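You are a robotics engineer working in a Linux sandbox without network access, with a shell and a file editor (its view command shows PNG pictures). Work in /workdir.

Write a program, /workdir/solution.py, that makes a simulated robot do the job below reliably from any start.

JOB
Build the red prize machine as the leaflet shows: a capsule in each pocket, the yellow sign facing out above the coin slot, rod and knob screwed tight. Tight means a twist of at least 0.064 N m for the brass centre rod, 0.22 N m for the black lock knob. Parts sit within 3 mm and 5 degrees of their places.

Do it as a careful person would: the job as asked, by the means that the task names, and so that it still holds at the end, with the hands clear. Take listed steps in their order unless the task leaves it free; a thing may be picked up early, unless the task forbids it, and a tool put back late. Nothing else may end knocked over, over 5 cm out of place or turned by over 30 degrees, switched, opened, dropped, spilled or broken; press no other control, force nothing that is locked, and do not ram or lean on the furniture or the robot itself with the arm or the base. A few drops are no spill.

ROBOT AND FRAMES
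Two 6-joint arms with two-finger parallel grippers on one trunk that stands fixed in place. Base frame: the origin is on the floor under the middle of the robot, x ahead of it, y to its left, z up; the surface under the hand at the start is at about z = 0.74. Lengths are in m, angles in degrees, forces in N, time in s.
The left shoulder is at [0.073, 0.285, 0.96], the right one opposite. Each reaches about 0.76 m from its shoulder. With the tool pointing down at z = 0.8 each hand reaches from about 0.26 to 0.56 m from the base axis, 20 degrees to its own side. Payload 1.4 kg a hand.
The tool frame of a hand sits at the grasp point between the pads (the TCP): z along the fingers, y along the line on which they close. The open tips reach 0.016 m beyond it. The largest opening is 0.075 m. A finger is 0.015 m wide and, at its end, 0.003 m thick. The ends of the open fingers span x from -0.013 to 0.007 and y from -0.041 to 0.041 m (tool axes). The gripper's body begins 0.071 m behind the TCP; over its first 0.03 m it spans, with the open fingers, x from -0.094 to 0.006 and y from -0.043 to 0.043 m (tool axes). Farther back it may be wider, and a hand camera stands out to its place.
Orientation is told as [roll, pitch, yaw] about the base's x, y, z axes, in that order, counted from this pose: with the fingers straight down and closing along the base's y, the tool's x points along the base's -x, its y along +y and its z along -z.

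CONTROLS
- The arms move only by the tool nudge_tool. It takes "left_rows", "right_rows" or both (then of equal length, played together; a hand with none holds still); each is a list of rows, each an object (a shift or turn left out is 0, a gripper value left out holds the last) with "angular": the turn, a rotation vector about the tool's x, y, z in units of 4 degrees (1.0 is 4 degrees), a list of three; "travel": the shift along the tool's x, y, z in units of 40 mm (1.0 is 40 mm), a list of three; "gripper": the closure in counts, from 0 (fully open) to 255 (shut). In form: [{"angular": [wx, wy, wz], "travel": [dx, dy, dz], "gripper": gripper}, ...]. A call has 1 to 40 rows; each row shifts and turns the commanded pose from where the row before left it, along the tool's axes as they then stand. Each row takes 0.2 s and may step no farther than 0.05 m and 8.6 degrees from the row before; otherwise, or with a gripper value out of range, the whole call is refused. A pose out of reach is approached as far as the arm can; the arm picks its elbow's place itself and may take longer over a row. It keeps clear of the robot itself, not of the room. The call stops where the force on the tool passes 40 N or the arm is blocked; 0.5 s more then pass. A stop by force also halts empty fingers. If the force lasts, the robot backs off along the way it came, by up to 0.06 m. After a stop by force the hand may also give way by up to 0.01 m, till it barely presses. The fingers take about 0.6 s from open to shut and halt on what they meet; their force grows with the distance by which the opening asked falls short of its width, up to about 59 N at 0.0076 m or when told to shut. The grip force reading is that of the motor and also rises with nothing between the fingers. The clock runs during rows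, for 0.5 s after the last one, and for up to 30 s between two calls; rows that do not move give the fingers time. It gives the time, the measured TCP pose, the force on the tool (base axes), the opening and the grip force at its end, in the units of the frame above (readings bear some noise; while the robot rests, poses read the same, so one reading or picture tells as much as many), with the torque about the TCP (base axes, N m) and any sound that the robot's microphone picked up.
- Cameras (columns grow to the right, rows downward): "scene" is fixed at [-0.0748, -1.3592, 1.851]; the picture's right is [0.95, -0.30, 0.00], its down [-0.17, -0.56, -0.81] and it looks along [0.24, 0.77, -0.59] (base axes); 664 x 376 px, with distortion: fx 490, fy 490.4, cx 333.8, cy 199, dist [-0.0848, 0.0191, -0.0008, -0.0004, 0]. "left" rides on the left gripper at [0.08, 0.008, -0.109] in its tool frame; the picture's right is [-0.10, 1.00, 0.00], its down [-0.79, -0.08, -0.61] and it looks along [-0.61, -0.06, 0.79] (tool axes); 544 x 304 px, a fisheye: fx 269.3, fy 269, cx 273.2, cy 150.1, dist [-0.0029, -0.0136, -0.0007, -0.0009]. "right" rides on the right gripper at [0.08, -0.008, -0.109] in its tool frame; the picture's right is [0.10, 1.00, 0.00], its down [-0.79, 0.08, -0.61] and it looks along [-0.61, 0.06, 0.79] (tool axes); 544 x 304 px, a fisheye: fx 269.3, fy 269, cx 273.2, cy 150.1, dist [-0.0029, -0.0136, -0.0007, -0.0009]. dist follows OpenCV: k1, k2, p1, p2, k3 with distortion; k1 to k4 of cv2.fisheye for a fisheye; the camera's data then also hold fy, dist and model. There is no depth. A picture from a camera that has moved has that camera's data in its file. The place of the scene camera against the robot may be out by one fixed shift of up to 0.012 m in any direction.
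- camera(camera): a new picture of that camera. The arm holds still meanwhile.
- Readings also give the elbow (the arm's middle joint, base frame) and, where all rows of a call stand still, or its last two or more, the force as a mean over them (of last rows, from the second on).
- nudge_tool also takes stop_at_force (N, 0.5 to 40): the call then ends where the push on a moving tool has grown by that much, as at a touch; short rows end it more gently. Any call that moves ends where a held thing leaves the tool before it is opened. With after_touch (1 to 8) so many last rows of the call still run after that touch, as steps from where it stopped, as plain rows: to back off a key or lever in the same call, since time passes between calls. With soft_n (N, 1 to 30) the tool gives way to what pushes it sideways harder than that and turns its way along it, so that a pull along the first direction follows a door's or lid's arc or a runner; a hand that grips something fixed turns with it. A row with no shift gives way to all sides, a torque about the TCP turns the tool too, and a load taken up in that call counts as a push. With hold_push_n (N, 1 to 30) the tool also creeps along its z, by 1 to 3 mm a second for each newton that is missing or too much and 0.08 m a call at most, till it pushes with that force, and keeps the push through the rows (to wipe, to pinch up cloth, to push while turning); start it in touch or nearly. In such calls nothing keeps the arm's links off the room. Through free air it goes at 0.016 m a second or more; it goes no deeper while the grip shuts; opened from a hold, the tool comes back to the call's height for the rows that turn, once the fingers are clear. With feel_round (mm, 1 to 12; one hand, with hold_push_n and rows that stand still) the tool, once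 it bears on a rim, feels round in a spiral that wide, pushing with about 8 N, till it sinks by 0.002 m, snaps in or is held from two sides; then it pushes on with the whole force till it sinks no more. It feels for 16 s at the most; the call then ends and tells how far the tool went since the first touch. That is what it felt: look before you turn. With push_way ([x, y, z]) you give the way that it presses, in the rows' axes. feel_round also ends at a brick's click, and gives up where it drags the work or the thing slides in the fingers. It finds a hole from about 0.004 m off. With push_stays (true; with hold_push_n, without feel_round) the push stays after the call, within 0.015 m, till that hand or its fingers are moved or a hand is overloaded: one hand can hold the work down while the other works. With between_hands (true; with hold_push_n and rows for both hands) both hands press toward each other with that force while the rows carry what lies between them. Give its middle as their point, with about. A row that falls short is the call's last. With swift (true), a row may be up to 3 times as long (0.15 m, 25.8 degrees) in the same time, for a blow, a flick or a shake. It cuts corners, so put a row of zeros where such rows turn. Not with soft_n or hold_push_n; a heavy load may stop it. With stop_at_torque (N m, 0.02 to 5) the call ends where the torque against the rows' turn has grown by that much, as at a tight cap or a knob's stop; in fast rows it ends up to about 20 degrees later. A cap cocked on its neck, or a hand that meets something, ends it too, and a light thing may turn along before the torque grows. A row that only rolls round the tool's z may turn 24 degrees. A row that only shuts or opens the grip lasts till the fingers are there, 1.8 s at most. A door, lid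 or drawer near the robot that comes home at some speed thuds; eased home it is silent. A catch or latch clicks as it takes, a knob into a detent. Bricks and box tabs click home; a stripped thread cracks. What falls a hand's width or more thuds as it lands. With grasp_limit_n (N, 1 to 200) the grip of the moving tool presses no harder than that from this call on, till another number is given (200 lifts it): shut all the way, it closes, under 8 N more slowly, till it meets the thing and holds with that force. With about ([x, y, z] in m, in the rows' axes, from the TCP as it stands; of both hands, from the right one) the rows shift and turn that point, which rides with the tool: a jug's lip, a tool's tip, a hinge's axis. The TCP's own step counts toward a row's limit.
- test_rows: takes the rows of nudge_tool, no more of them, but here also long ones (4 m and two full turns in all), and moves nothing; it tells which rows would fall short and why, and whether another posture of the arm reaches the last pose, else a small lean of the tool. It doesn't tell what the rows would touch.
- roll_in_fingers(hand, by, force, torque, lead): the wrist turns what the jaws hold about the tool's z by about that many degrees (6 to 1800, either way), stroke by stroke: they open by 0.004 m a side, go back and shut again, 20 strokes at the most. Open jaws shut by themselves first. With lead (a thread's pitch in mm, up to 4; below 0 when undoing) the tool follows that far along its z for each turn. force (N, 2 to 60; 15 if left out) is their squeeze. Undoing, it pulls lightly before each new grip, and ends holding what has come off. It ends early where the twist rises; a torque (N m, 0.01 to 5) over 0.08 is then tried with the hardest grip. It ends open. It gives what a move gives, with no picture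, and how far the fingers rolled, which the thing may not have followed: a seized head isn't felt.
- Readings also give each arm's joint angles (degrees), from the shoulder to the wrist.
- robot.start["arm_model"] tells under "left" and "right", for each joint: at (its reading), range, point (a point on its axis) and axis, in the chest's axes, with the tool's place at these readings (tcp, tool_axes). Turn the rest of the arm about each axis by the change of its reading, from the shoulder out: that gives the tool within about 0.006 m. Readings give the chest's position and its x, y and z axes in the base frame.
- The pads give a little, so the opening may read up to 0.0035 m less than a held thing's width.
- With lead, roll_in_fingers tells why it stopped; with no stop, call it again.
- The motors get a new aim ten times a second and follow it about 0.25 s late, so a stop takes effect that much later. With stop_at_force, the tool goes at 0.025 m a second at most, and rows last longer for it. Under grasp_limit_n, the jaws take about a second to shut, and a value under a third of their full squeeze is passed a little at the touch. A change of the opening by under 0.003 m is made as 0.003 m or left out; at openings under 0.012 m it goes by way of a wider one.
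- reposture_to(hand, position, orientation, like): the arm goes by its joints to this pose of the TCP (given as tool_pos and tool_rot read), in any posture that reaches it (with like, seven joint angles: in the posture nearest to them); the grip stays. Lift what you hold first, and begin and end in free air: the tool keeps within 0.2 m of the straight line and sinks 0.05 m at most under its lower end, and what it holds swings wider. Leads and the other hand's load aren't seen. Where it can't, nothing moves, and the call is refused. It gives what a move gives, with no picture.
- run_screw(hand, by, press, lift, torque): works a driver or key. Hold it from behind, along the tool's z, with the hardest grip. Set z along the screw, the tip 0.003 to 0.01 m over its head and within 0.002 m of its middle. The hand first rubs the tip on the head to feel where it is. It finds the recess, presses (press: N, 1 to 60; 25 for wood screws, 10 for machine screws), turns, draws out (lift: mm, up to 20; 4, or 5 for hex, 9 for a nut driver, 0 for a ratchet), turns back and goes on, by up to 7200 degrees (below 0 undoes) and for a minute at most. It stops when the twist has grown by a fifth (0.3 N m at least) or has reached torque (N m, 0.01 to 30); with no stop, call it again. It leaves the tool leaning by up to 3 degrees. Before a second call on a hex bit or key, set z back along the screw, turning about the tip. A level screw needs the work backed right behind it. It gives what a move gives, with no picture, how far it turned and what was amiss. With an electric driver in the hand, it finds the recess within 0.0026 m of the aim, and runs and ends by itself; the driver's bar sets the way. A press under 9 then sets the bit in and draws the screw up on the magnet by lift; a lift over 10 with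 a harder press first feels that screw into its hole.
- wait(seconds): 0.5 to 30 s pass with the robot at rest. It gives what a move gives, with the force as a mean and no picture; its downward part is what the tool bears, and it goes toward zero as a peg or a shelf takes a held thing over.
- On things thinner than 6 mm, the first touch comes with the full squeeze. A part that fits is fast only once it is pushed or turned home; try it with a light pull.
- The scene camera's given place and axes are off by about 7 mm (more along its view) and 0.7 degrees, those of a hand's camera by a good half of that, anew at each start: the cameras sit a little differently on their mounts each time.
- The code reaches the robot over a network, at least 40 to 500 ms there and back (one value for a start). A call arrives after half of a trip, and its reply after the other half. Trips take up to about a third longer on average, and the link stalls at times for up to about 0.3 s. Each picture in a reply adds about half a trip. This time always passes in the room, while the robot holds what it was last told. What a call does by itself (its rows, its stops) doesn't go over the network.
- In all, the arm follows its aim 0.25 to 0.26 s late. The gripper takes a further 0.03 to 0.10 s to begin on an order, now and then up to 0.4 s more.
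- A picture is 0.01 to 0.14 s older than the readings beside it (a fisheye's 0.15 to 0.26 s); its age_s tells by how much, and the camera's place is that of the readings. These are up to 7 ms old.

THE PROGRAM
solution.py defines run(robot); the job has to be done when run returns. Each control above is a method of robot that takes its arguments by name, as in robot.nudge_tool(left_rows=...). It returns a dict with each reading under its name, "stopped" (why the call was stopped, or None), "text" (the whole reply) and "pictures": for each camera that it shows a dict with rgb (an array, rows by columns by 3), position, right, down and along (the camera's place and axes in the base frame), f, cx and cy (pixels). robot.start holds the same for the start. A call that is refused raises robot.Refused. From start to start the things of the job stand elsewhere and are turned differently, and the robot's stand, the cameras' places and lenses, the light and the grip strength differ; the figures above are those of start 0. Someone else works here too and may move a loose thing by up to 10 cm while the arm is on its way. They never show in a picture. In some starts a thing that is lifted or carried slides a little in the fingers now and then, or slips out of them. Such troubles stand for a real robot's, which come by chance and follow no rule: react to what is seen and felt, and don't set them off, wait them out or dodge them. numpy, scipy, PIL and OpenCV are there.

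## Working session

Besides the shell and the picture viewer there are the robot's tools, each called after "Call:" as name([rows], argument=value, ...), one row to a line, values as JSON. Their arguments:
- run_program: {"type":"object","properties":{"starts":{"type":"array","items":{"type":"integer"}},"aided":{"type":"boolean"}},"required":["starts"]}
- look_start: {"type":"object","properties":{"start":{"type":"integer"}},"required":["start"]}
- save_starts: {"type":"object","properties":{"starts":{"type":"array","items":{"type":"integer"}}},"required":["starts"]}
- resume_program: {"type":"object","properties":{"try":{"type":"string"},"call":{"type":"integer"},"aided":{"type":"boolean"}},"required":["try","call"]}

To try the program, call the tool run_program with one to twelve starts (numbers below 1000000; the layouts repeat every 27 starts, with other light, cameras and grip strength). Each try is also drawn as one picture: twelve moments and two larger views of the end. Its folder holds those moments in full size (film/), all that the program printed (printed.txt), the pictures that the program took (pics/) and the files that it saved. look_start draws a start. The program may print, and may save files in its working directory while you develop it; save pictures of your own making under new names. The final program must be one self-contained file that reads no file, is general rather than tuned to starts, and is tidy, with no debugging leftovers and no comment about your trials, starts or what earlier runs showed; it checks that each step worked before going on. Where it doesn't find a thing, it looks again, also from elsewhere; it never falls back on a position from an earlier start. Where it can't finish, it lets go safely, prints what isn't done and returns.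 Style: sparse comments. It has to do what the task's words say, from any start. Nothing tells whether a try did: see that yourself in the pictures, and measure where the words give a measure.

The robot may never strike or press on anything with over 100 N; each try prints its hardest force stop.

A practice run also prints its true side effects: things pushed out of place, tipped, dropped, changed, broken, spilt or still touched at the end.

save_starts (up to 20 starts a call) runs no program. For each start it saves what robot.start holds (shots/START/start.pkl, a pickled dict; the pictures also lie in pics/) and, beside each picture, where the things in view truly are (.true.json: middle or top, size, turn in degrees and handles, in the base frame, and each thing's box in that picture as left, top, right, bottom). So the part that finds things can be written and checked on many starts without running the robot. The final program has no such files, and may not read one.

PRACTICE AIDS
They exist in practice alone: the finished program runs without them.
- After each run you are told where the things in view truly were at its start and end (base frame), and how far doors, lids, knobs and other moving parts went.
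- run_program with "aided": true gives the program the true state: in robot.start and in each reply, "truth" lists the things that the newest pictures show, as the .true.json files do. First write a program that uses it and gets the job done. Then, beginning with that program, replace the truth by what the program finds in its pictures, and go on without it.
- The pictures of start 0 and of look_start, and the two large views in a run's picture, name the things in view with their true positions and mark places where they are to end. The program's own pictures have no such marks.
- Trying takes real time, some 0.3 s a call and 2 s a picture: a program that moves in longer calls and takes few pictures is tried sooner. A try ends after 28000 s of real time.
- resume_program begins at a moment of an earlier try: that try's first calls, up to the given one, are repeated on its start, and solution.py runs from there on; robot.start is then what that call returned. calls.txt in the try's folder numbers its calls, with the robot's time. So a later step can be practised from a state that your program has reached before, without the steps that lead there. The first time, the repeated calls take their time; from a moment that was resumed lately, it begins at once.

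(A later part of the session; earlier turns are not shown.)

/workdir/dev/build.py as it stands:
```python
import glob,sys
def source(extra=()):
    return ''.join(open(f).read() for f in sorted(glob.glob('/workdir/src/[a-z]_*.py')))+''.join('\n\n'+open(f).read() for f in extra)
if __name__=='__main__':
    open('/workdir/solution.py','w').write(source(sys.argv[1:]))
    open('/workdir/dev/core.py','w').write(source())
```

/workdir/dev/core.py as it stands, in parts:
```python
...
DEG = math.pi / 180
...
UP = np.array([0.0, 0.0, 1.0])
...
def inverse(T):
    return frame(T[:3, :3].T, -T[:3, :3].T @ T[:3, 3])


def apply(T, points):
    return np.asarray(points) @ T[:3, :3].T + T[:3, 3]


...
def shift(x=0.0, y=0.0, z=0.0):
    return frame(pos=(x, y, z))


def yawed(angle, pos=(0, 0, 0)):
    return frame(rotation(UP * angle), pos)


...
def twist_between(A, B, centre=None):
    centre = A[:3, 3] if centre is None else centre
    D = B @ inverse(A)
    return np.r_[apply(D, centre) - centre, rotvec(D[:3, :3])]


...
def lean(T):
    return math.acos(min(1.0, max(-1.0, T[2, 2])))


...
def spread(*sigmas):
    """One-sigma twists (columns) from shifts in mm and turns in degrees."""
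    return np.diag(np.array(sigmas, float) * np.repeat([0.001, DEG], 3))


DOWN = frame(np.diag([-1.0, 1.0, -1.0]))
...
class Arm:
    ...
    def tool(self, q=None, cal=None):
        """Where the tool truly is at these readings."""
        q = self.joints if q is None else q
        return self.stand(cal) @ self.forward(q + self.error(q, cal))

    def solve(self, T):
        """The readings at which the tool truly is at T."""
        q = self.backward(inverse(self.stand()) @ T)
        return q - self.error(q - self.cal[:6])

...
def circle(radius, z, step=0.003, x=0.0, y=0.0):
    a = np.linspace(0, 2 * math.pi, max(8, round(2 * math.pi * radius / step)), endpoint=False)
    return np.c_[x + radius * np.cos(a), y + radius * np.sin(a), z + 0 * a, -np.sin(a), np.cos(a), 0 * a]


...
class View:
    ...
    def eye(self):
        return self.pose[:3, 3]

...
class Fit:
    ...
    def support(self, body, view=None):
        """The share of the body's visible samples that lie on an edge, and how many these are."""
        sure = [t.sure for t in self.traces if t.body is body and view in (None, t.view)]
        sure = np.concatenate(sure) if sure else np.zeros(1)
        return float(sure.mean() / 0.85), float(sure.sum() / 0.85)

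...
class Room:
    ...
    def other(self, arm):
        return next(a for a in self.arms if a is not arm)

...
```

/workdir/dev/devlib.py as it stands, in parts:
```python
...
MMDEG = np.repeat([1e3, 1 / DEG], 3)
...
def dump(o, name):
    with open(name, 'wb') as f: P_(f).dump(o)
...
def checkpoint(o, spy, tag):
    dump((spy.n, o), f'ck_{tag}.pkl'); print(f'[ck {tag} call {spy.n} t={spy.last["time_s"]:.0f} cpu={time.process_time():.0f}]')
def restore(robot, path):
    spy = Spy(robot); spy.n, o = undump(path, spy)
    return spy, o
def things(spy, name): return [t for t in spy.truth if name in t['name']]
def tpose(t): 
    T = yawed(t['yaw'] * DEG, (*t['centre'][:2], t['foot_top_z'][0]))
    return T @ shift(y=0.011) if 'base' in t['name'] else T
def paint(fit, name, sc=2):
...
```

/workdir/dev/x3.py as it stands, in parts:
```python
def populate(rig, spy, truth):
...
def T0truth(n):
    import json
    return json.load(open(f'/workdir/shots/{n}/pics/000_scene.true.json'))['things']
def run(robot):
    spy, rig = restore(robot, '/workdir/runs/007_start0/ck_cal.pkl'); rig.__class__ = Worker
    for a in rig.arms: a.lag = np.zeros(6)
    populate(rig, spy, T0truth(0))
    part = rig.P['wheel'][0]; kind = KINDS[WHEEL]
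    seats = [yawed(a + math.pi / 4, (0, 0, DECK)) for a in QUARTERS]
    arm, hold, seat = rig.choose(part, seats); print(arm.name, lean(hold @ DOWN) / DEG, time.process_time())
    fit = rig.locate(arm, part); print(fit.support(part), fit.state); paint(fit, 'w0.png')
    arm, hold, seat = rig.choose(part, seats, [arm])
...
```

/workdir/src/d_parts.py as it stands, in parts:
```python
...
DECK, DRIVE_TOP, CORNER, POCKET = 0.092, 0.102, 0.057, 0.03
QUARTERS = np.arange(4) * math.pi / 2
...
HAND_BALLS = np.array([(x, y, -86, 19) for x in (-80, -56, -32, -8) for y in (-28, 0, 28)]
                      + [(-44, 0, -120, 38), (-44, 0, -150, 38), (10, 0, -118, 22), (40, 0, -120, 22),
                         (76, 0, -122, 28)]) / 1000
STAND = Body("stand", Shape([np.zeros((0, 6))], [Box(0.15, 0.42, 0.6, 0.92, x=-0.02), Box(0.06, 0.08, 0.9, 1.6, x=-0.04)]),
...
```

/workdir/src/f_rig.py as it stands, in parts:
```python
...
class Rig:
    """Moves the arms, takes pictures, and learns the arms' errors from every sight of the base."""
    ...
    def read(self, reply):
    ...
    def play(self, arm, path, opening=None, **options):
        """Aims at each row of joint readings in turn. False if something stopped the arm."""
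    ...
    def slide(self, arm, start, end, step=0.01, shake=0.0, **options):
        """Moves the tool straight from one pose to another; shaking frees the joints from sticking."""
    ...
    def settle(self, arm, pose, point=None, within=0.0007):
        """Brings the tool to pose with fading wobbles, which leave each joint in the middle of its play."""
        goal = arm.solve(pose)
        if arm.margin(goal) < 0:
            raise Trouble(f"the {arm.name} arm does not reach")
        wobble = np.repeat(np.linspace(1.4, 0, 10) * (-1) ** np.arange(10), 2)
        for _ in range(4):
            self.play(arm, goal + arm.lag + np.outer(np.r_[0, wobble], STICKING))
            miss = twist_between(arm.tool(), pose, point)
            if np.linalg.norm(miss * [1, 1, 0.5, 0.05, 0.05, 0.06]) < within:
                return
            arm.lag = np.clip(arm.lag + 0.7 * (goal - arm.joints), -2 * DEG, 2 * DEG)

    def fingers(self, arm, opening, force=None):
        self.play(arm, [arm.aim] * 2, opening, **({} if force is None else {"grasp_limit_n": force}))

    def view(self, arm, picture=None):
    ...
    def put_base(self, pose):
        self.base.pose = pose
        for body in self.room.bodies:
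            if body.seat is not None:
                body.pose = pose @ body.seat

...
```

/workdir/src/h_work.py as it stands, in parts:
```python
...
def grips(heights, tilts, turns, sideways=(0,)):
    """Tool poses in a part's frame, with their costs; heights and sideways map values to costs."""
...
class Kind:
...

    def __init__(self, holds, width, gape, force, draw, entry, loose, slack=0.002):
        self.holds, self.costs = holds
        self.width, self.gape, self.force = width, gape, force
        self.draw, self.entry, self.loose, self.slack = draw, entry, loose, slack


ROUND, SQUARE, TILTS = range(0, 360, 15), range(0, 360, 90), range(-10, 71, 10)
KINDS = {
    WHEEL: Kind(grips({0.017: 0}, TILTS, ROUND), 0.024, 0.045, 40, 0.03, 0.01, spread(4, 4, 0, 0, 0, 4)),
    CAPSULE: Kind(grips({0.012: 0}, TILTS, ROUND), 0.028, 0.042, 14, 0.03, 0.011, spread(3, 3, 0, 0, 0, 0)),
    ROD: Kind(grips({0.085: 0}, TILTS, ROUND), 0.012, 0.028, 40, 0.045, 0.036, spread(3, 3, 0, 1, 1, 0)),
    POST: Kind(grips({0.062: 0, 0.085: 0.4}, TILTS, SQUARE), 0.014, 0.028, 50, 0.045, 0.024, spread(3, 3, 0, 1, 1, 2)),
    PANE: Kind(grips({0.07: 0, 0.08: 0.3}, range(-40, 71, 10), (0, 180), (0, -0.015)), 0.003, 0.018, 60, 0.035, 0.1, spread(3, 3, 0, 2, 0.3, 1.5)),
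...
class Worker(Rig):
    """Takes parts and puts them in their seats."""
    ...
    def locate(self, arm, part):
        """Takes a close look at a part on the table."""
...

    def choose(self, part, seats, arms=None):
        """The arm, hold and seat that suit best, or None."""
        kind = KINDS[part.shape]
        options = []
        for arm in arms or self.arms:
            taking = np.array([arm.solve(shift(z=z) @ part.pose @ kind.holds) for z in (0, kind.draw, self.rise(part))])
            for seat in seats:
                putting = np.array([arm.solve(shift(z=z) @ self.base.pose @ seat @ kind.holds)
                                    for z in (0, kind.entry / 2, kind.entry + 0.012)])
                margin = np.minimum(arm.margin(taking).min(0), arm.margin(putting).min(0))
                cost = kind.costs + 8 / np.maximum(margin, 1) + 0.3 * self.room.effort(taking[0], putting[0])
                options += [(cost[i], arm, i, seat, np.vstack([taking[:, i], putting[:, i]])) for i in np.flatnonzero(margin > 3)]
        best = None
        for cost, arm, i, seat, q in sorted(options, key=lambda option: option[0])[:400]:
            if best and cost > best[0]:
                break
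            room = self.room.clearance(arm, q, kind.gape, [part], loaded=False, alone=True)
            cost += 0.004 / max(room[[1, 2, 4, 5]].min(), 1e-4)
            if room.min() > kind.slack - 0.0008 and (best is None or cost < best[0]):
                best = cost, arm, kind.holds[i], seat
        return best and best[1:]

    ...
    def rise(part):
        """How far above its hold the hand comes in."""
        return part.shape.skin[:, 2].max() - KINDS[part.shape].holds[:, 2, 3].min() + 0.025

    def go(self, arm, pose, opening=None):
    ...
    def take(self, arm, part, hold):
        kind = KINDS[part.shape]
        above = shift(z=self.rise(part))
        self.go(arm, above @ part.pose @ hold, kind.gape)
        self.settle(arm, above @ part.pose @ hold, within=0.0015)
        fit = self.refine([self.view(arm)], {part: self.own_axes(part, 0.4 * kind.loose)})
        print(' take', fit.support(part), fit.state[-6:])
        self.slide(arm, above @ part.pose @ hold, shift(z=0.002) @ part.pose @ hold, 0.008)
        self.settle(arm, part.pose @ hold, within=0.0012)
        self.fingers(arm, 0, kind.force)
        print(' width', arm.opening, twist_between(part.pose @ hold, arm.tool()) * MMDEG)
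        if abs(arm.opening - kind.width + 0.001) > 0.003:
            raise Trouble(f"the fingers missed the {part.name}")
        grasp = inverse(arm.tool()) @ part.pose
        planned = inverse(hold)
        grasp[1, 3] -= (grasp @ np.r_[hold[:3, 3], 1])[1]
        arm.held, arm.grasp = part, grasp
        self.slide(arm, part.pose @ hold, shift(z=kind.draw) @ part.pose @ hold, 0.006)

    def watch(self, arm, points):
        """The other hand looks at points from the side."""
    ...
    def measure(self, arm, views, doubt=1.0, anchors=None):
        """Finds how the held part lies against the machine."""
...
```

View /tmp/a.png

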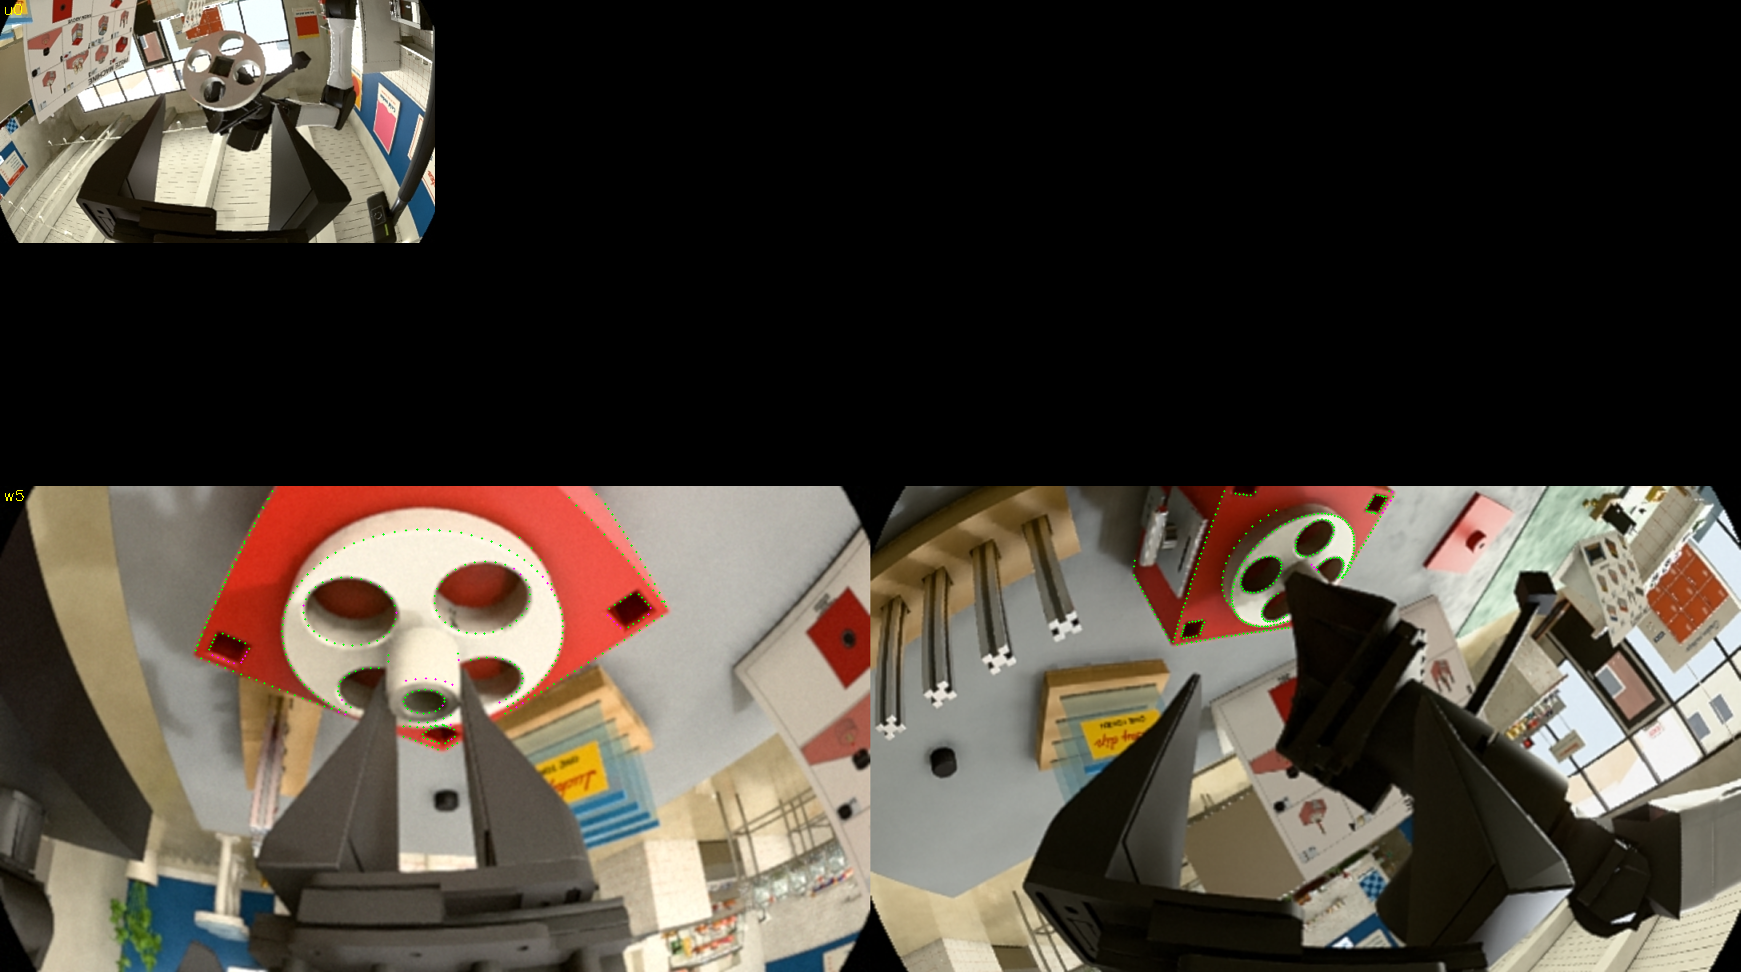

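```bash
cd /workdir; export OPENBLAS_NUM_THREADS=1; python3 - <<'E'
s=open('src/d_parts.py').read()
s=s.replace('''(-44, 0, -150, 38), (10, 0, -118, 22), (40, 0, -120, 22),
                         (76, 0, -122, 28)]) / 1000''','''(-44, 0, -150, 38), (4, 0, -122, 16), (28, 0, -122, 16),
                         (54, 0, -120, 16), (84, 0, -118, 24)]) / 1000''')
open('src/d_parts.py','w').write(s)
s=open('src/f_rig.py').read()
s=s.replace("wobble = np.repeat(np.linspace(1.4, 0, 10) * (-1) ** np.arange(10), 2)","wobble = np.linspace(1.8, 0, 18) * (-1) ** np.arange(18)")
open('src/f_rig.py','w').write(s)
s=open('src/h_work.py').read()
s=s.replace("def choose(self, part, seats, arms=None):","def choose(self, part, seats, arms=None, turn=0.0):")
s=s.replace('''                putting = np.array([arm.solve(shift(z=z) @ self.base.pose @ seat @ kind.holds)
                                    for z in (0, kind.entry / 2, kind.entry + 0.012)])''','''                putting = np.array([arm.solve(self.base.pose @ seat @ yawed(a, UP * z) @ kind.holds)
                                    for a, z in ((-turn, 0), (-turn / 2, kind.entry / 2), (0, kind.entry + 0.012))])''')
s=s.replace("        planned = inverse(hold)\n","")
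s+='''
    def aimed(self, arm, seat, height):
        """The tool's pose with the held part that high over its seat."""
        return self.base.pose @ shift(z=height) @ seat @ inverse(arm.grasp)

    def offset(self, part, seat):
        """The twist from the seat to the part, in the seat's axes."""
        return twist_between(np.eye(4), inverse(self.base.pose @ seat) @ part.pose)

    def hover(self, arm, seat, marks, anchors=None):
        """Brings the held part just over its seat, watched by both cameras."""
        part, watcher = arm.held, self.room.other(arm)
        kind = KINDS[part.shape]
        self.go(arm, self.aimed(arm, seat, kind.entry + 0.01))
        side = self.watch(arm, apply(self.base.pose @ seat, marks))
        for turn in range(3):
            views = [self.view(arm)] + ([self.view(watcher) if turn else side] if side else [])
            fit = self.measure(arm, views, 0.4 if turn else 1.0, anchors and anchors())
            off = self.offset(part, seat)
            self.note("hover", fit, part, off)
            if turn and np.linalg.norm(off[:2]) < 0.0008:
                break
            self.settle(arm, self.aimed(arm, seat, kind.entry + 0.004), part.pos)

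    def lower(self, arm, seat, start, end, step=0.0015):
        self.slide(arm, self.aimed(arm, seat, start), self.aimed(arm, seat, end), step, shake=0.8)
        return self.offset(arm.held, seat)[2]

    def release(self, arm, seat=None):
        part = arm.held
        self.play(arm, [arm.joints + arm.lag] * 2)
        self.fingers(arm, KINDS[part.shape].gape)
        arm.held, part.seat = None, seat
        self.put_base(self.base.pose)
        self.slide(arm, arm.tool(), shift(z=self.rise(part)) @ arm.tool(), 0.008)

    def note(self, *what):
        pass
'''
open('src/h_work.py','w').write(s)
s=open('dev/x3.py').read()
open('dev/devlib.py','a').write(s[:s.index('def run(')]+'''
LOG = []
_play = Rig.play
def play_(self, arm, path, opening=None, **kw):
    ok = _play(self, arm, path, opening, **kw)
    LOG.append((self.robot.n, arm.name, np.array(path[-1]), arm.lag.copy(), arm.joints.copy(), arm.force.copy(), self.robot.last[arm.name + '_moment'], arm.opening))
    return ok
Rig.play = play_
def note_(self, tag, fit=None, part=None, off=None):
    n = self.robot.n; out = [f'#{n}', tag]
    if fit is not None:
        paint(fit, f'f{n:03d}_{tag}.png')
        if part is not None: out += [part.name, ' '.join('%.2f/%d' % fit.support(part, v) for v in fit.views)]
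    if off is not None: out.append(off * MMDEG)
    if part is not None and self.robot.truth and things(self.robot, 'base'):
        B = tpose(things(self.robot, 'base')[0]); mine = apply(inverse(self.base.pose), part.middle)
        c = [(np.linalg.norm(apply(inverse(B), t['centre']) - mine), t) for t in self.robot.truth]
        d, t = min(c, key=lambda a: a[0])
        if d < 0.02: out += ['true-mine', (apply(inverse(B), t['centre']) - mine) * 1e3, 'tilt', t['tilt']]
    print(*out)
Worker.note = note_
def guarded(f):
    def run(robot):
        try: f(robot)
        except Exception: traceback.print_exc(limit=-4, file=sys.stdout)
        finally: pickle.dump(LOG, open('play.pkl', 'wb'))
    return run
''')
E
cat > dev/x5.py <<'E'
@guarded
def run(robot):
    spy, rig = restore(robot, '/workdir/runs/007_start0/ck_cal.pkl'); rig.__class__ = Worker
    for a in rig.arms: a.lag = np.zeros(6)
    populate(rig, spy, T0truth(0))
    def fetch(part, seats, turn=0):
        arm, hold, seat = rig.choose(part, seats, turn=turn)
        fit = rig.locate(arm, part); rig.note('locate', fit, part)
        arm, hold, seat = rig.choose(part, seats, [arm], turn); print(arm.name, 'tilt', lean(hold @ DOWN) / DEG, hold[:3, 3] * 1e3)
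        rig.take(arm, part, hold)
        return arm, seat
    part = rig.P['wheel'][0]
    arm, seat = fetch(part, [yawed(a, (0, 0, DECK)) for a in QUARTERS])
    rig.hover(arm, seat, circle(0.045, 0.03, 0.03)[:, :3])
    print('low', rig.lower(arm, seat, 0.014, -0.004), arm.force); rig.release(arm, seat)
    free = [apply(yawed(a), (POCKET, 0, DECK)) for a in QUARTERS]
    for part in rig.P['capsule'][::-1]:
        arm, seat = fetch(part, [yawed(a, p) for p in free for a in np.arange(8) * math.pi / 4])
        free = [p for p in free if np.linalg.norm(p - seat[:3, 3]) > 0.01]
        rig.hover(arm, seat, circle(0.014, 0.02, 0.01)[:, :3])
        print('low', rig.lower(arm, seat, 0.015, 0.002), arm.force); rig.release(arm, seat)
    checkpoint(rig, spy, 'caps')
    part = rig.P['rod'][0]
    arm, seat = fetch(part, [yawed(a, (0, 0, DECK)) for a in np.arange(12) * math.pi / 6], 2.0)
    rig.hover(arm, seat, circle(0.006, 0.045, 0.01)[:, :3])
    rig.seat = seat
    checkpoint(rig, spy, 'rodhover')
    h = 0.04
    for k in range(8):
        print('low', h - 0.005, rig.lower(arm, seat, h, h - 0.005), rig.offset(part, seat) * MMDEG, arm.force); h -= 0.005
    rig.note('in', rig.measure(arm, [rig.view(arm), rig.view(rig.left)], 0.4), part, rig.offset(part, seat))
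E
python3 dev/build.py dev/devlib.py dev/x5.py
```

```text
(no output)
```

Call:
resume_program(try="007_start0", call=40, aided=true)

```text
start 0: the program ran to its end; ended at 168 s after 27 calls; force stops 0; side effects: none; picture: runs/011_start0/film.png
truly, at the start (base frame, m): prize machine base middle [0.36, -0.057, 0.791], turned -20.0 degrees; pocket wheel middle [0.53, 0.053, 0.758], turned -73.0 degrees; yellow capsule middle [0.265, 0.257, 0.76], turned -61.0 degrees; yellow capsule middle [0.288, 0.216, 0.76], turned -61.0 degrees; yellow capsule middle [0.311, 0.175, 0.76], turned -61.0 degrees; yellow capsule middle [0.334, 0.134, 0.76], turned -61.0 degrees; corner post middle [0.311, -0.196, 0.807], turned -90.0 degrees; corner post middle [0.311, -0.232, 0.807], turned -90.0 degrees; corner post middle [0.311, -0.268, 0.807], turned -90.0 degrees; corner post middle [0.311, -0.304, 0.807], turned -90.0 degrees; sign pane middle [0.523, -0.191, 0.795], turned -118.0 degrees; plain pane middle [0.554, -0.207, 0.795], turned -118.0 degrees; plain pane middle [0.586, -0.224, 0.795], turned -118.0 degrees; plain pane middle [0.618, -0.241, 0.795], turned -118.0 degrees; prize machine lid middle [0.503, 0.358, 0.754], turned -21.0 degrees; brass centre rod middle [0.311, -0.34, 0.811], turned -90.0 degrees
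truly, at the end (base frame, m): prize machine base middle [0.36, -0.057, 0.791], turned -20.0 degrees; pocket wheel middle [0.364, -0.046, 0.85], turned -110.0 degrees; yellow capsule middle [0.265, 0.257, 0.76], turned -61.0 degrees; yellow capsule middle [0.288, 0.216, 0.76], turned -61.0 degrees; yellow capsule middle [0.311, 0.175, 0.76], turned -61.0 degrees; yellow capsule middle [0.334, 0.134, 0.76], turned -61.0 degrees; corner post middle [0.311, -0.196, 0.807], turned -90.0 degrees; corner post middle [0.311, -0.232, 0.807], turned -90.0 degrees; corner post middle [0.311, -0.268, 0.807], turned -90.0 degrees; corner post middle [0.311, -0.304, 0.807], turned -90.0 degrees; sign pane middle [0.523, -0.191, 0.795], turned -118.0 degrees; plain pane middle [0.554, -0.207, 0.795], turned -118.0 degrees; plain pane middle [0.586, -0.224, 0.795], turned -118.0 degrees; plain pane middle [0.618, -0.241, 0.795], turned -118.0 degrees; prize machine lid middle [0.503, 0.358, 0.754], turned -21.0 degrees; brass centre rod middle [0.311, -0.34, 0.811], turned -90.0 degrees
#42 locate wheel 0.92/239 true-mine [-2.35  1.17  0.  ] tilt 0
left tilt 19.999999999999993 [ 0.    0.   34.43]
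 take (0.8580729985188044, 237.6862205897088) [ 0.19  0.01 -0.05 -1.   -0.32  0.06]
 width 0.0232 [ 0.65  0.03 -0.02  0.06  0.04  0.04]
#54 hover wheel 0.82/188 0.89/199 [-2.5  -0.01 12.1  -1.32  0.38  0.22] true-mine [-0.16  0.54 -0.09] tilt 1
#60 hover wheel 0.82/187 0.91/206 [ 1.11 -0.54 13.2  -0.   -0.07 -0.27] true-mine [-0.66 -0.77 -0.2 ] tilt 1
#63 hover wheel 0.82/186 0.90/204 [-0.04 -0.18 13.05 -0.06  0.1  -0.24] true-mine [-0.78  0.35 -0.05] tilt 0
low -0.00023371294743745885 [-0.9  0.6 -0.3]
Traceback (most recent call last):
  File "solution.py", line 1304, in run
    try: f(robot)
         ~^^^^^^^
  File "solution.py", line 1327, in run
    arm, seat = fetch(part, [yawed(a, p) for p in free for a in np.arange(8) * math.pi / 4])
                ~~~~~^^^^^^^^^^^^^^^^^^^^^^^^^^^^^^^^^^^^^^^^^^^^^^^^^^^^^^^^^^^^^^^^^^^^^^^
  File "solution.py", line 1316, in fetch
    arm, hold, seat = rig.choose(part, seats, turn=turn)
    ^^^^^^^^^^^^^^^
TypeError: cannot unpack non-iterable NoneType object
```

```bash
cd /workdir; cat $(ls -d runs/* | tail -1)/printed.txt | cut -c1-200
```

```text
#42 locate wheel 0.92/239 true-mine [-2.35  1.17  0.  ] tilt 0
left tilt 19.999999999999993 [ 0.    0.   34.43]
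 take (0.8580729985188044, 237.6862205897088) [ 0.19  0.01 -0.05 -1.   -0.32  0.06]
 width 0.0232 [ 0.65  0.03 -0.02  0.06  0.04  0.04]
#54 hover wheel 0.82/188 0.89/199 [-2.5  -0.01 12.1  -1.32  0.38  0.22] true-mine [-0.16  0.54 -0.09] tilt 1
#60 hover wheel 0.82/187 0.91/206 [ 1.11 -0.54 13.2  -0.   -0.07 -0.27] true-mine [-0.66 -0.77 -0.2 ] tilt 1
#63 hover wheel 0.82/186 0.90/204 [-0.04 -0.18 13.05 -0.06  0.1  -0.24] true-mine [-0.78  0.35 -0.05] tilt 0
low -0.00023371294743745885 [-0.9  0.6 -0.3]
Traceback (most recent call last):
  File "solution.py", line 1304, in run
    try: f(robot)
         ~^^^^^^^
  File "solution.py", line 1327, in run
    arm, seat = fetch(part, [yawed(a, p) for p in free for a in np.arange(8) * math.pi / 4])
                ~~~~~^^^^^^^^^^^^^^^^^^^^^^^^^^^^^^^^^^^^^^^^^^^^^^^^^^^^^^^^^^^^^^^^^^^^^^^
  File "solution.py", line 1316, in fetch
    arm, hold, seat = rig.choose(part, seats, turn=turn)
    ^^^^^^^^^^^^^^^
TypeError: cannot unpack non-iterable NoneType object
```

```bash
cd /workdir; export OPENBLAS_NUM_THREADS=1; python3 - <<'E'
s=open('src/h_work.py').read()
s=s.replace("loose, slack=0.002):","loose, short=0.0):").replace("self.draw, self.entry, self.loose, self.slack = draw, entry, loose, slack","self.draw, self.entry, self.loose, self.short = draw, entry, loose, short")
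s=s.replace("grips({0.012: 0}, TILTS, ROUND), 0.028, 0.042, 14, 0.03, 0.011, spread(3, 3, 0, 0, 0, 0))","grips({0.013: 0}, TILTS, ROUND), 0.028, 0.04, 14, 0.03, 0.014, spread(3, 3, 0, 0, 0, 0), 0.004)")
s=s.replace("((-turn, 0), (-turn / 2, kind.entry / 2),","((-turn, kind.short), (-turn / 2, kind.entry / 2),")
s=s.replace("room.min() > kind.slack - 0.0008","room.min() > 0.0015")
open('src/h_work.py','w').write(s)
s=open('dev/x5.py').read()
s=s.replace("rig.lower(arm, seat, 0.015, 0.002)","rig.lower(arm, seat, 0.018, 0.003)")
open('dev/x5.py','w').write(s)
E
python3 dev/build.py dev/devlib.py dev/x5.py
```

```text
(no output)
```

Call:
resume_program(try="007_start0", call=40, aided=true)

```text
start 0: the program ran to its end; ended at 461 s after 150 calls; force stops 0; side effects: none; picture: runs/012_start0/film.png
truly, at the start (base frame, m): prize machine base middle [0.36, -0.057, 0.791], turned -20.0 degrees; pocket wheel middle [0.53, 0.053, 0.758], turned -73.0 degrees; yellow capsule middle [0.265, 0.257, 0.76], turned -61.0 degrees; yellow capsule middle [0.288, 0.216, 0.76], turned -61.0 degrees; yellow capsule middle [0.311, 0.175, 0.76], turned -61.0 degrees; yellow capsule middle [0.334, 0.134, 0.76], turned -61.0 degrees; corner post middle [0.311, -0.196, 0.807], turned -90.0 degrees; corner post middle [0.311, -0.232, 0.807], turned -90.0 degrees; corner post middle [0.311, -0.268, 0.807], turned -90.0 degrees; corner post middle [0.311, -0.304, 0.807], turned -90.0 degrees; sign pane middle [0.523, -0.191, 0.795], turned -118.0 degrees; plain pane middle [0.554, -0.207, 0.795], turned -118.0 degrees; plain pane middle [0.586, -0.224, 0.795], turned -118.0 degrees; plain pane middle [0.618, -0.241, 0.795], turned -118.0 degrees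; prize machine lid middle [0.503, 0.358, 0.754], turned -21.0 degrees; brass centre rod middle [0.311, -0.34, 0.811], turned -90.0 degrees
truly, at the end (base frame, m): prize machine base middle [0.36, -0.057, 0.791], turned -20.0 degrees; pocket wheel middle [0.364, -0.046, 0.85], turned -109.0 degrees; yellow capsule middle [0.351, -0.071, 0.854], turned -57.0 degrees; yellow capsule middle [0.373, -0.018, 0.848], turned -65.0 degrees; yellow capsule middle [0.392, -0.057, 0.848], turned -155.0 degrees; yellow capsule middle [0.335, -0.036, 0.848], turned -66.0 degrees; corner post middle [0.311, -0.196, 0.807], turned -90.0 degrees; corner post middle [0.311, -0.232, 0.807], turned -90.0 degrees; corner post middle [0.311, -0.268, 0.807], turned -90.0 degrees; corner post middle [0.311, -0.304, 0.807], turned -90.0 degrees; sign pane middle [0.523, -0.191, 0.795], turned -118.0 degrees; plain pane middle [0.554, -0.207, 0.795], turned -118.0 degrees; plain pane middle [0.586, -0.224, 0.795], turned -118.0 degrees; plain pane middle [0.618, -0.241, 0.795], turned -118.0 degrees; prize machine lid middle [0.503, 0.358, 0.754], turned -21.0 degrees; brass centre rod middle [0.311, -0.34, 0.811], turned -90.0 degrees
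ow 1 (row 1: the arm would meet the robot's body; short by 0.004 m and 3.0 degrees)
  #180 nudge_tool None right hand out of reach, approached as far as the arm can: row 1 (row 1: the arm would meet the robot's body; short by 0.005 m and 3.0 degrees)
  #181 nudge_tool None right hand out of reach, approached as far as the arm can: row 1 (row 1: the arm would meet the robot's body; short by 0.004 m and 3.0 degrees)
  #182 nudge_tool None right hand out of reach, approached as far as the arm can: row 1 (row 1: the arm would meet the robot's body; short by 0.005 m and 4.0 degrees)
  #183 nudge_tool None right hand out of reach, approached as far as the arm can: row 1 (row 1: the arm would meet the robot's body; short by 0.006 m and 4.0 degrees)
  #184 nudge_tool None right hand out of reach, approached as far as the arm can: row 1 (row 1: the arm would meet the robot's body; short by 0.005 m and 4.0 degrees)
  #185 nudge_tool None right hand out of reach, approached as far as the arm can: row 1 (row 1: the arm would meet the robot's body; short by 0.005 m and 3.0 degrees)
  #186 nudge_tool None right hand out of reach, approached as far as the arm can: row 1 (row 1: the arm would meet the robot's body; short by 0.005 m and 4.0 degrees)
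  #187 nudge_tool None right hand out of reach, approached as far as the arm can: row 1 (row 1: the arm would meet the robot's body; short by 0.008 m and 4.0 degrees)
  #188 nudge_tool None right hand out of reach, approached as far as the arm can: row 1 (row 1: the arm would meet the robot's body; short by 0.005 m and 3.0 degrees)
  #189 nudge_tool None right hand out of reach, approached as far as the arm can: row 1 (row 1: the arm would meet the robot's body; short by 0.004 m and 3.0 degrees)
  #190 nudge_tool None right hand out of reach, approached as far as the arm can: row 1 (row 1: the arm would meet the robot's body; short by 0.005 m and 4.0 degrees)
Traceback (most recent call last):
  File "solution.py", line 1304, in run
    try: f(robot)
         ~^^^^^^^
  File "solution.py", line 1333, in run
    arm, seat = fetch(part, [yawed(a, (0, 0, DECK)) for a in np.arange(12) * math.pi / 6], 2.0)
                ~~~~~^^^^^^^^^^^^^^^^^^^^^^^^^^^^^^^^^^^^^^^^^^^^^^^^^^^^^^^^^^^^^^^^^^^^^^^^^^
  File "solution.py", line 1317, in fetch
    fit = rig.locate(arm, part); rig.note('locate', fit, part)
  File "solution.py", line 1082, in locate
    raise Trouble(f"no view of the {part.name}")
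<run_path>.Trouble: no view of the rod
```

```bash
cd /workdir && ls -la . src dev runs && wc -l src/* dev/*.py
```

```text
.:
total 100
drwxr-xr-x  8 agent agent  4096 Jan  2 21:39 .
drwxr-xr-x 22 root  root   4096 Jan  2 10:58 ..
drwxr-xr-x  2 agent agent  4096 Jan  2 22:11 dev
drwxr-xr-x  2 agent agent  4096 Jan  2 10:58 pics
drwxr-xr-x 14 agent agent  4096 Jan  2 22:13 runs
drwxr-xr-x 32 agent agent  4096 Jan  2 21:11 shots
-rw-r--r--  1 agent agent 64144 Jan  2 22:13 solution.py
drwxr-xr-x  2 agent agent  4096 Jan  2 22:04 src
drwxr-xr-x  3 agent agent  4096 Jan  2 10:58 start0
-rw-r--r--  1 agent agent   314 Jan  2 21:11 tools_show.py

dev:
total 536
drwxr-xr-x 2 agent agent   4096 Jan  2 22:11 .
drwxr-xr-x 8 agent agent   4096 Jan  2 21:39 ..
-rw-r--r-- 1 agent agent    316 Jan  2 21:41 build.py
-rw-r--r-- 1 agent agent 321812 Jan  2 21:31 cal.pkl
-rw-r--r-- 1 agent agent    684 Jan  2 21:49 cal0.pkl
-rw-r--r-- 1 agent agent    684 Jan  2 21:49 cal14.pkl
-rw-r--r-- 1 agent agent    684 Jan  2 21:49 cal7.pkl
-rw-r--r-- 1 agent agent  57348 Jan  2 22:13 core.py
-rw-r--r-- 1 agent agent   5018 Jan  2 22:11 devlib.py
-rw-r--r-- 1 agent agent    506 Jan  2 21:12 e1.py
-rw-r--r-- 1 agent agent   1907 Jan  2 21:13 e2.py
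-rw-r--r-- 1 agent agent   2813 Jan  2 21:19 e3.py
-rw-r--r-- 1 agent agent   1670 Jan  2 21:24 e4.py
-rw-r--r-- 1 agent agent   6505 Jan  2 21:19 exlib.py
-rw-r--r-- 1 agent agent   5065 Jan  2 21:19 k.txt
-rw-r--r-- 1 agent agent   2656 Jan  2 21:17 kin0.py
-rw-r--r-- 1 agent agent    725 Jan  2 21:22 lm.py
-rw-r--r-- 1 agent agent   1074 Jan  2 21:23 m1.py
-rw-r--r-- 1 agent agent   2147 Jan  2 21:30 m2.py
-rw-r--r-- 1 agent agent   1873 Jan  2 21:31 m3.py
-rw-r--r-- 1 agent agent   1924 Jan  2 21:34 m4.py
-rw-r--r-- 1 agent agent   1472 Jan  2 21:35 m5.py
-rw-r--r-- 1 agent agent    557 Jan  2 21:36 m6.py
-rw-r--r-- 1 agent agent   1250 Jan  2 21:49 me1.py
-rw-r--r-- 1 agent agent   1241 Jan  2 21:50 me2.py
-rw-r--r-- 1 agent agent   1531 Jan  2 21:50 me3.py
-rw-r--r-- 1 agent agent   1066 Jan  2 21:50 me4.py
-rw-r--r-- 1 agent agent   3002 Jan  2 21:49 meas.py
-rw-r--r-- 1 agent agent    800 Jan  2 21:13 mont.py
-rw-r--r-- 1 agent agent   3304 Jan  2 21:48 t1.py
-rw-r--r-- 1 agent agent   1478 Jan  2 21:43 t2.py
-rw-r--r-- 1 agent agent    898 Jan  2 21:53 t3.py
-rw-r--r-- 1 agent agent   5843 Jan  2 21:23 vis0.py
-rw-r--r-- 1 agent agent   1667 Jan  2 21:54 x1.py
-rw-r--r-- 1 agent agent   2753 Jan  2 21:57 x2.py
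-rw-r--r-- 1 agent agent   2971 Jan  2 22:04 x3.py
-rw-r--r-- 1 agent agent   2728 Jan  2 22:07 x4.py
-rw-r--r-- 1 agent agent   1774 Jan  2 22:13 x5.py

runs:
total 56
drwxr-xr-x 14 agent agent 4096 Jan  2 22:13 .
drwxr-xr-x  8 agent agent 4096 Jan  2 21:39 ..
drwxr-xr-x  4 agent agent 4096 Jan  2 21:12 003_start0
drwxr-xr-x  4 agent agent 4096 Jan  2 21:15 004_start0
drwxr-xr-x  4 agent agent 4096 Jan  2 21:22 005_start0
drwxr-xr-x  4 agent agent 4096 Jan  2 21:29 006_start0
drwxr-xr-x  4 agent agent 4096 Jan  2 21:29 006_start14
drwxr-xr-x  4 agent agent 4096 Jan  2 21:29 006_start7
drwxr-xr-x  4 agent agent 4096 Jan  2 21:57 007_start0
drwxr-xr-x  4 agent agent 4096 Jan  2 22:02 008_start0
drwxr-xr-x  4 agent agent 4096 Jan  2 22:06 009_start0
drwxr-xr-x  4 agent agent 4096 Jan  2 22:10 010_start0
drwxr-xr-x  4 agent agent 4096 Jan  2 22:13 011_start0
drwxr-xr-x  4 agent agent 4096 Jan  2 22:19 012_start0

src:
total 76
drwxr-xr-x 2 agent agent  4096 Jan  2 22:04 .
drwxr-xr-x 8 agent agent  4096 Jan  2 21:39 ..
-rw-r--r-- 1 agent agent  2407 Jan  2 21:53 a_head.py
-rw-r--r-- 1 agent agent  6452 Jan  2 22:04 b_kin.py
-rw-r--r-- 1 agent agent 15901 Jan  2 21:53 c_vis.py
-rw-r--r-- 1 agent agent  5613 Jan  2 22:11 d_parts.py
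-rw-r--r-- 1 agent agent  6290 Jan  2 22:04 e_room.py
-rw-r--r-- 1 agent agent 11443 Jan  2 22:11 f_rig.py
-rw-r--r-- 1 agent agent  9242 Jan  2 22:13 h_work.py
   103 src/a_head.py
   134 src/b_kin.py
   343 src/c_vis.py
    95 src/d_parts.py
   130 src/e_room.py
   226 src/f_rig.py
   177 src/h_work.py
     6 dev/build.py
  1208 dev/core.py
    97 dev/devlib.py
    11 dev/e1.py
    35 dev/e2.py
    51 dev/e3.py
    28 dev/e4.py
    98 dev/exlib.py
    52 dev/kin0.py
    17 dev/lm.py
    19 dev/m1.py
    32 dev/m2.py
    30 dev/m3.py
    31 dev/m4.py
    23 dev/m5.py
    11 dev/m6.py
    16 dev/me1.py
    22 dev/me2.py
    18 dev/me3.py
    18 dev/me4.py
    53 dev/meas.py
    15 dev/mont.py
    51 dev/t1.py
    18 dev/t2.py
    11 dev/t3.py
    94 dev/vis0.py
    25 dev/x1.py
    41 dev/x2.py
    45 dev/x3.py
    40 dev/x4.py
    31 dev/x5.py
  3455 total
```

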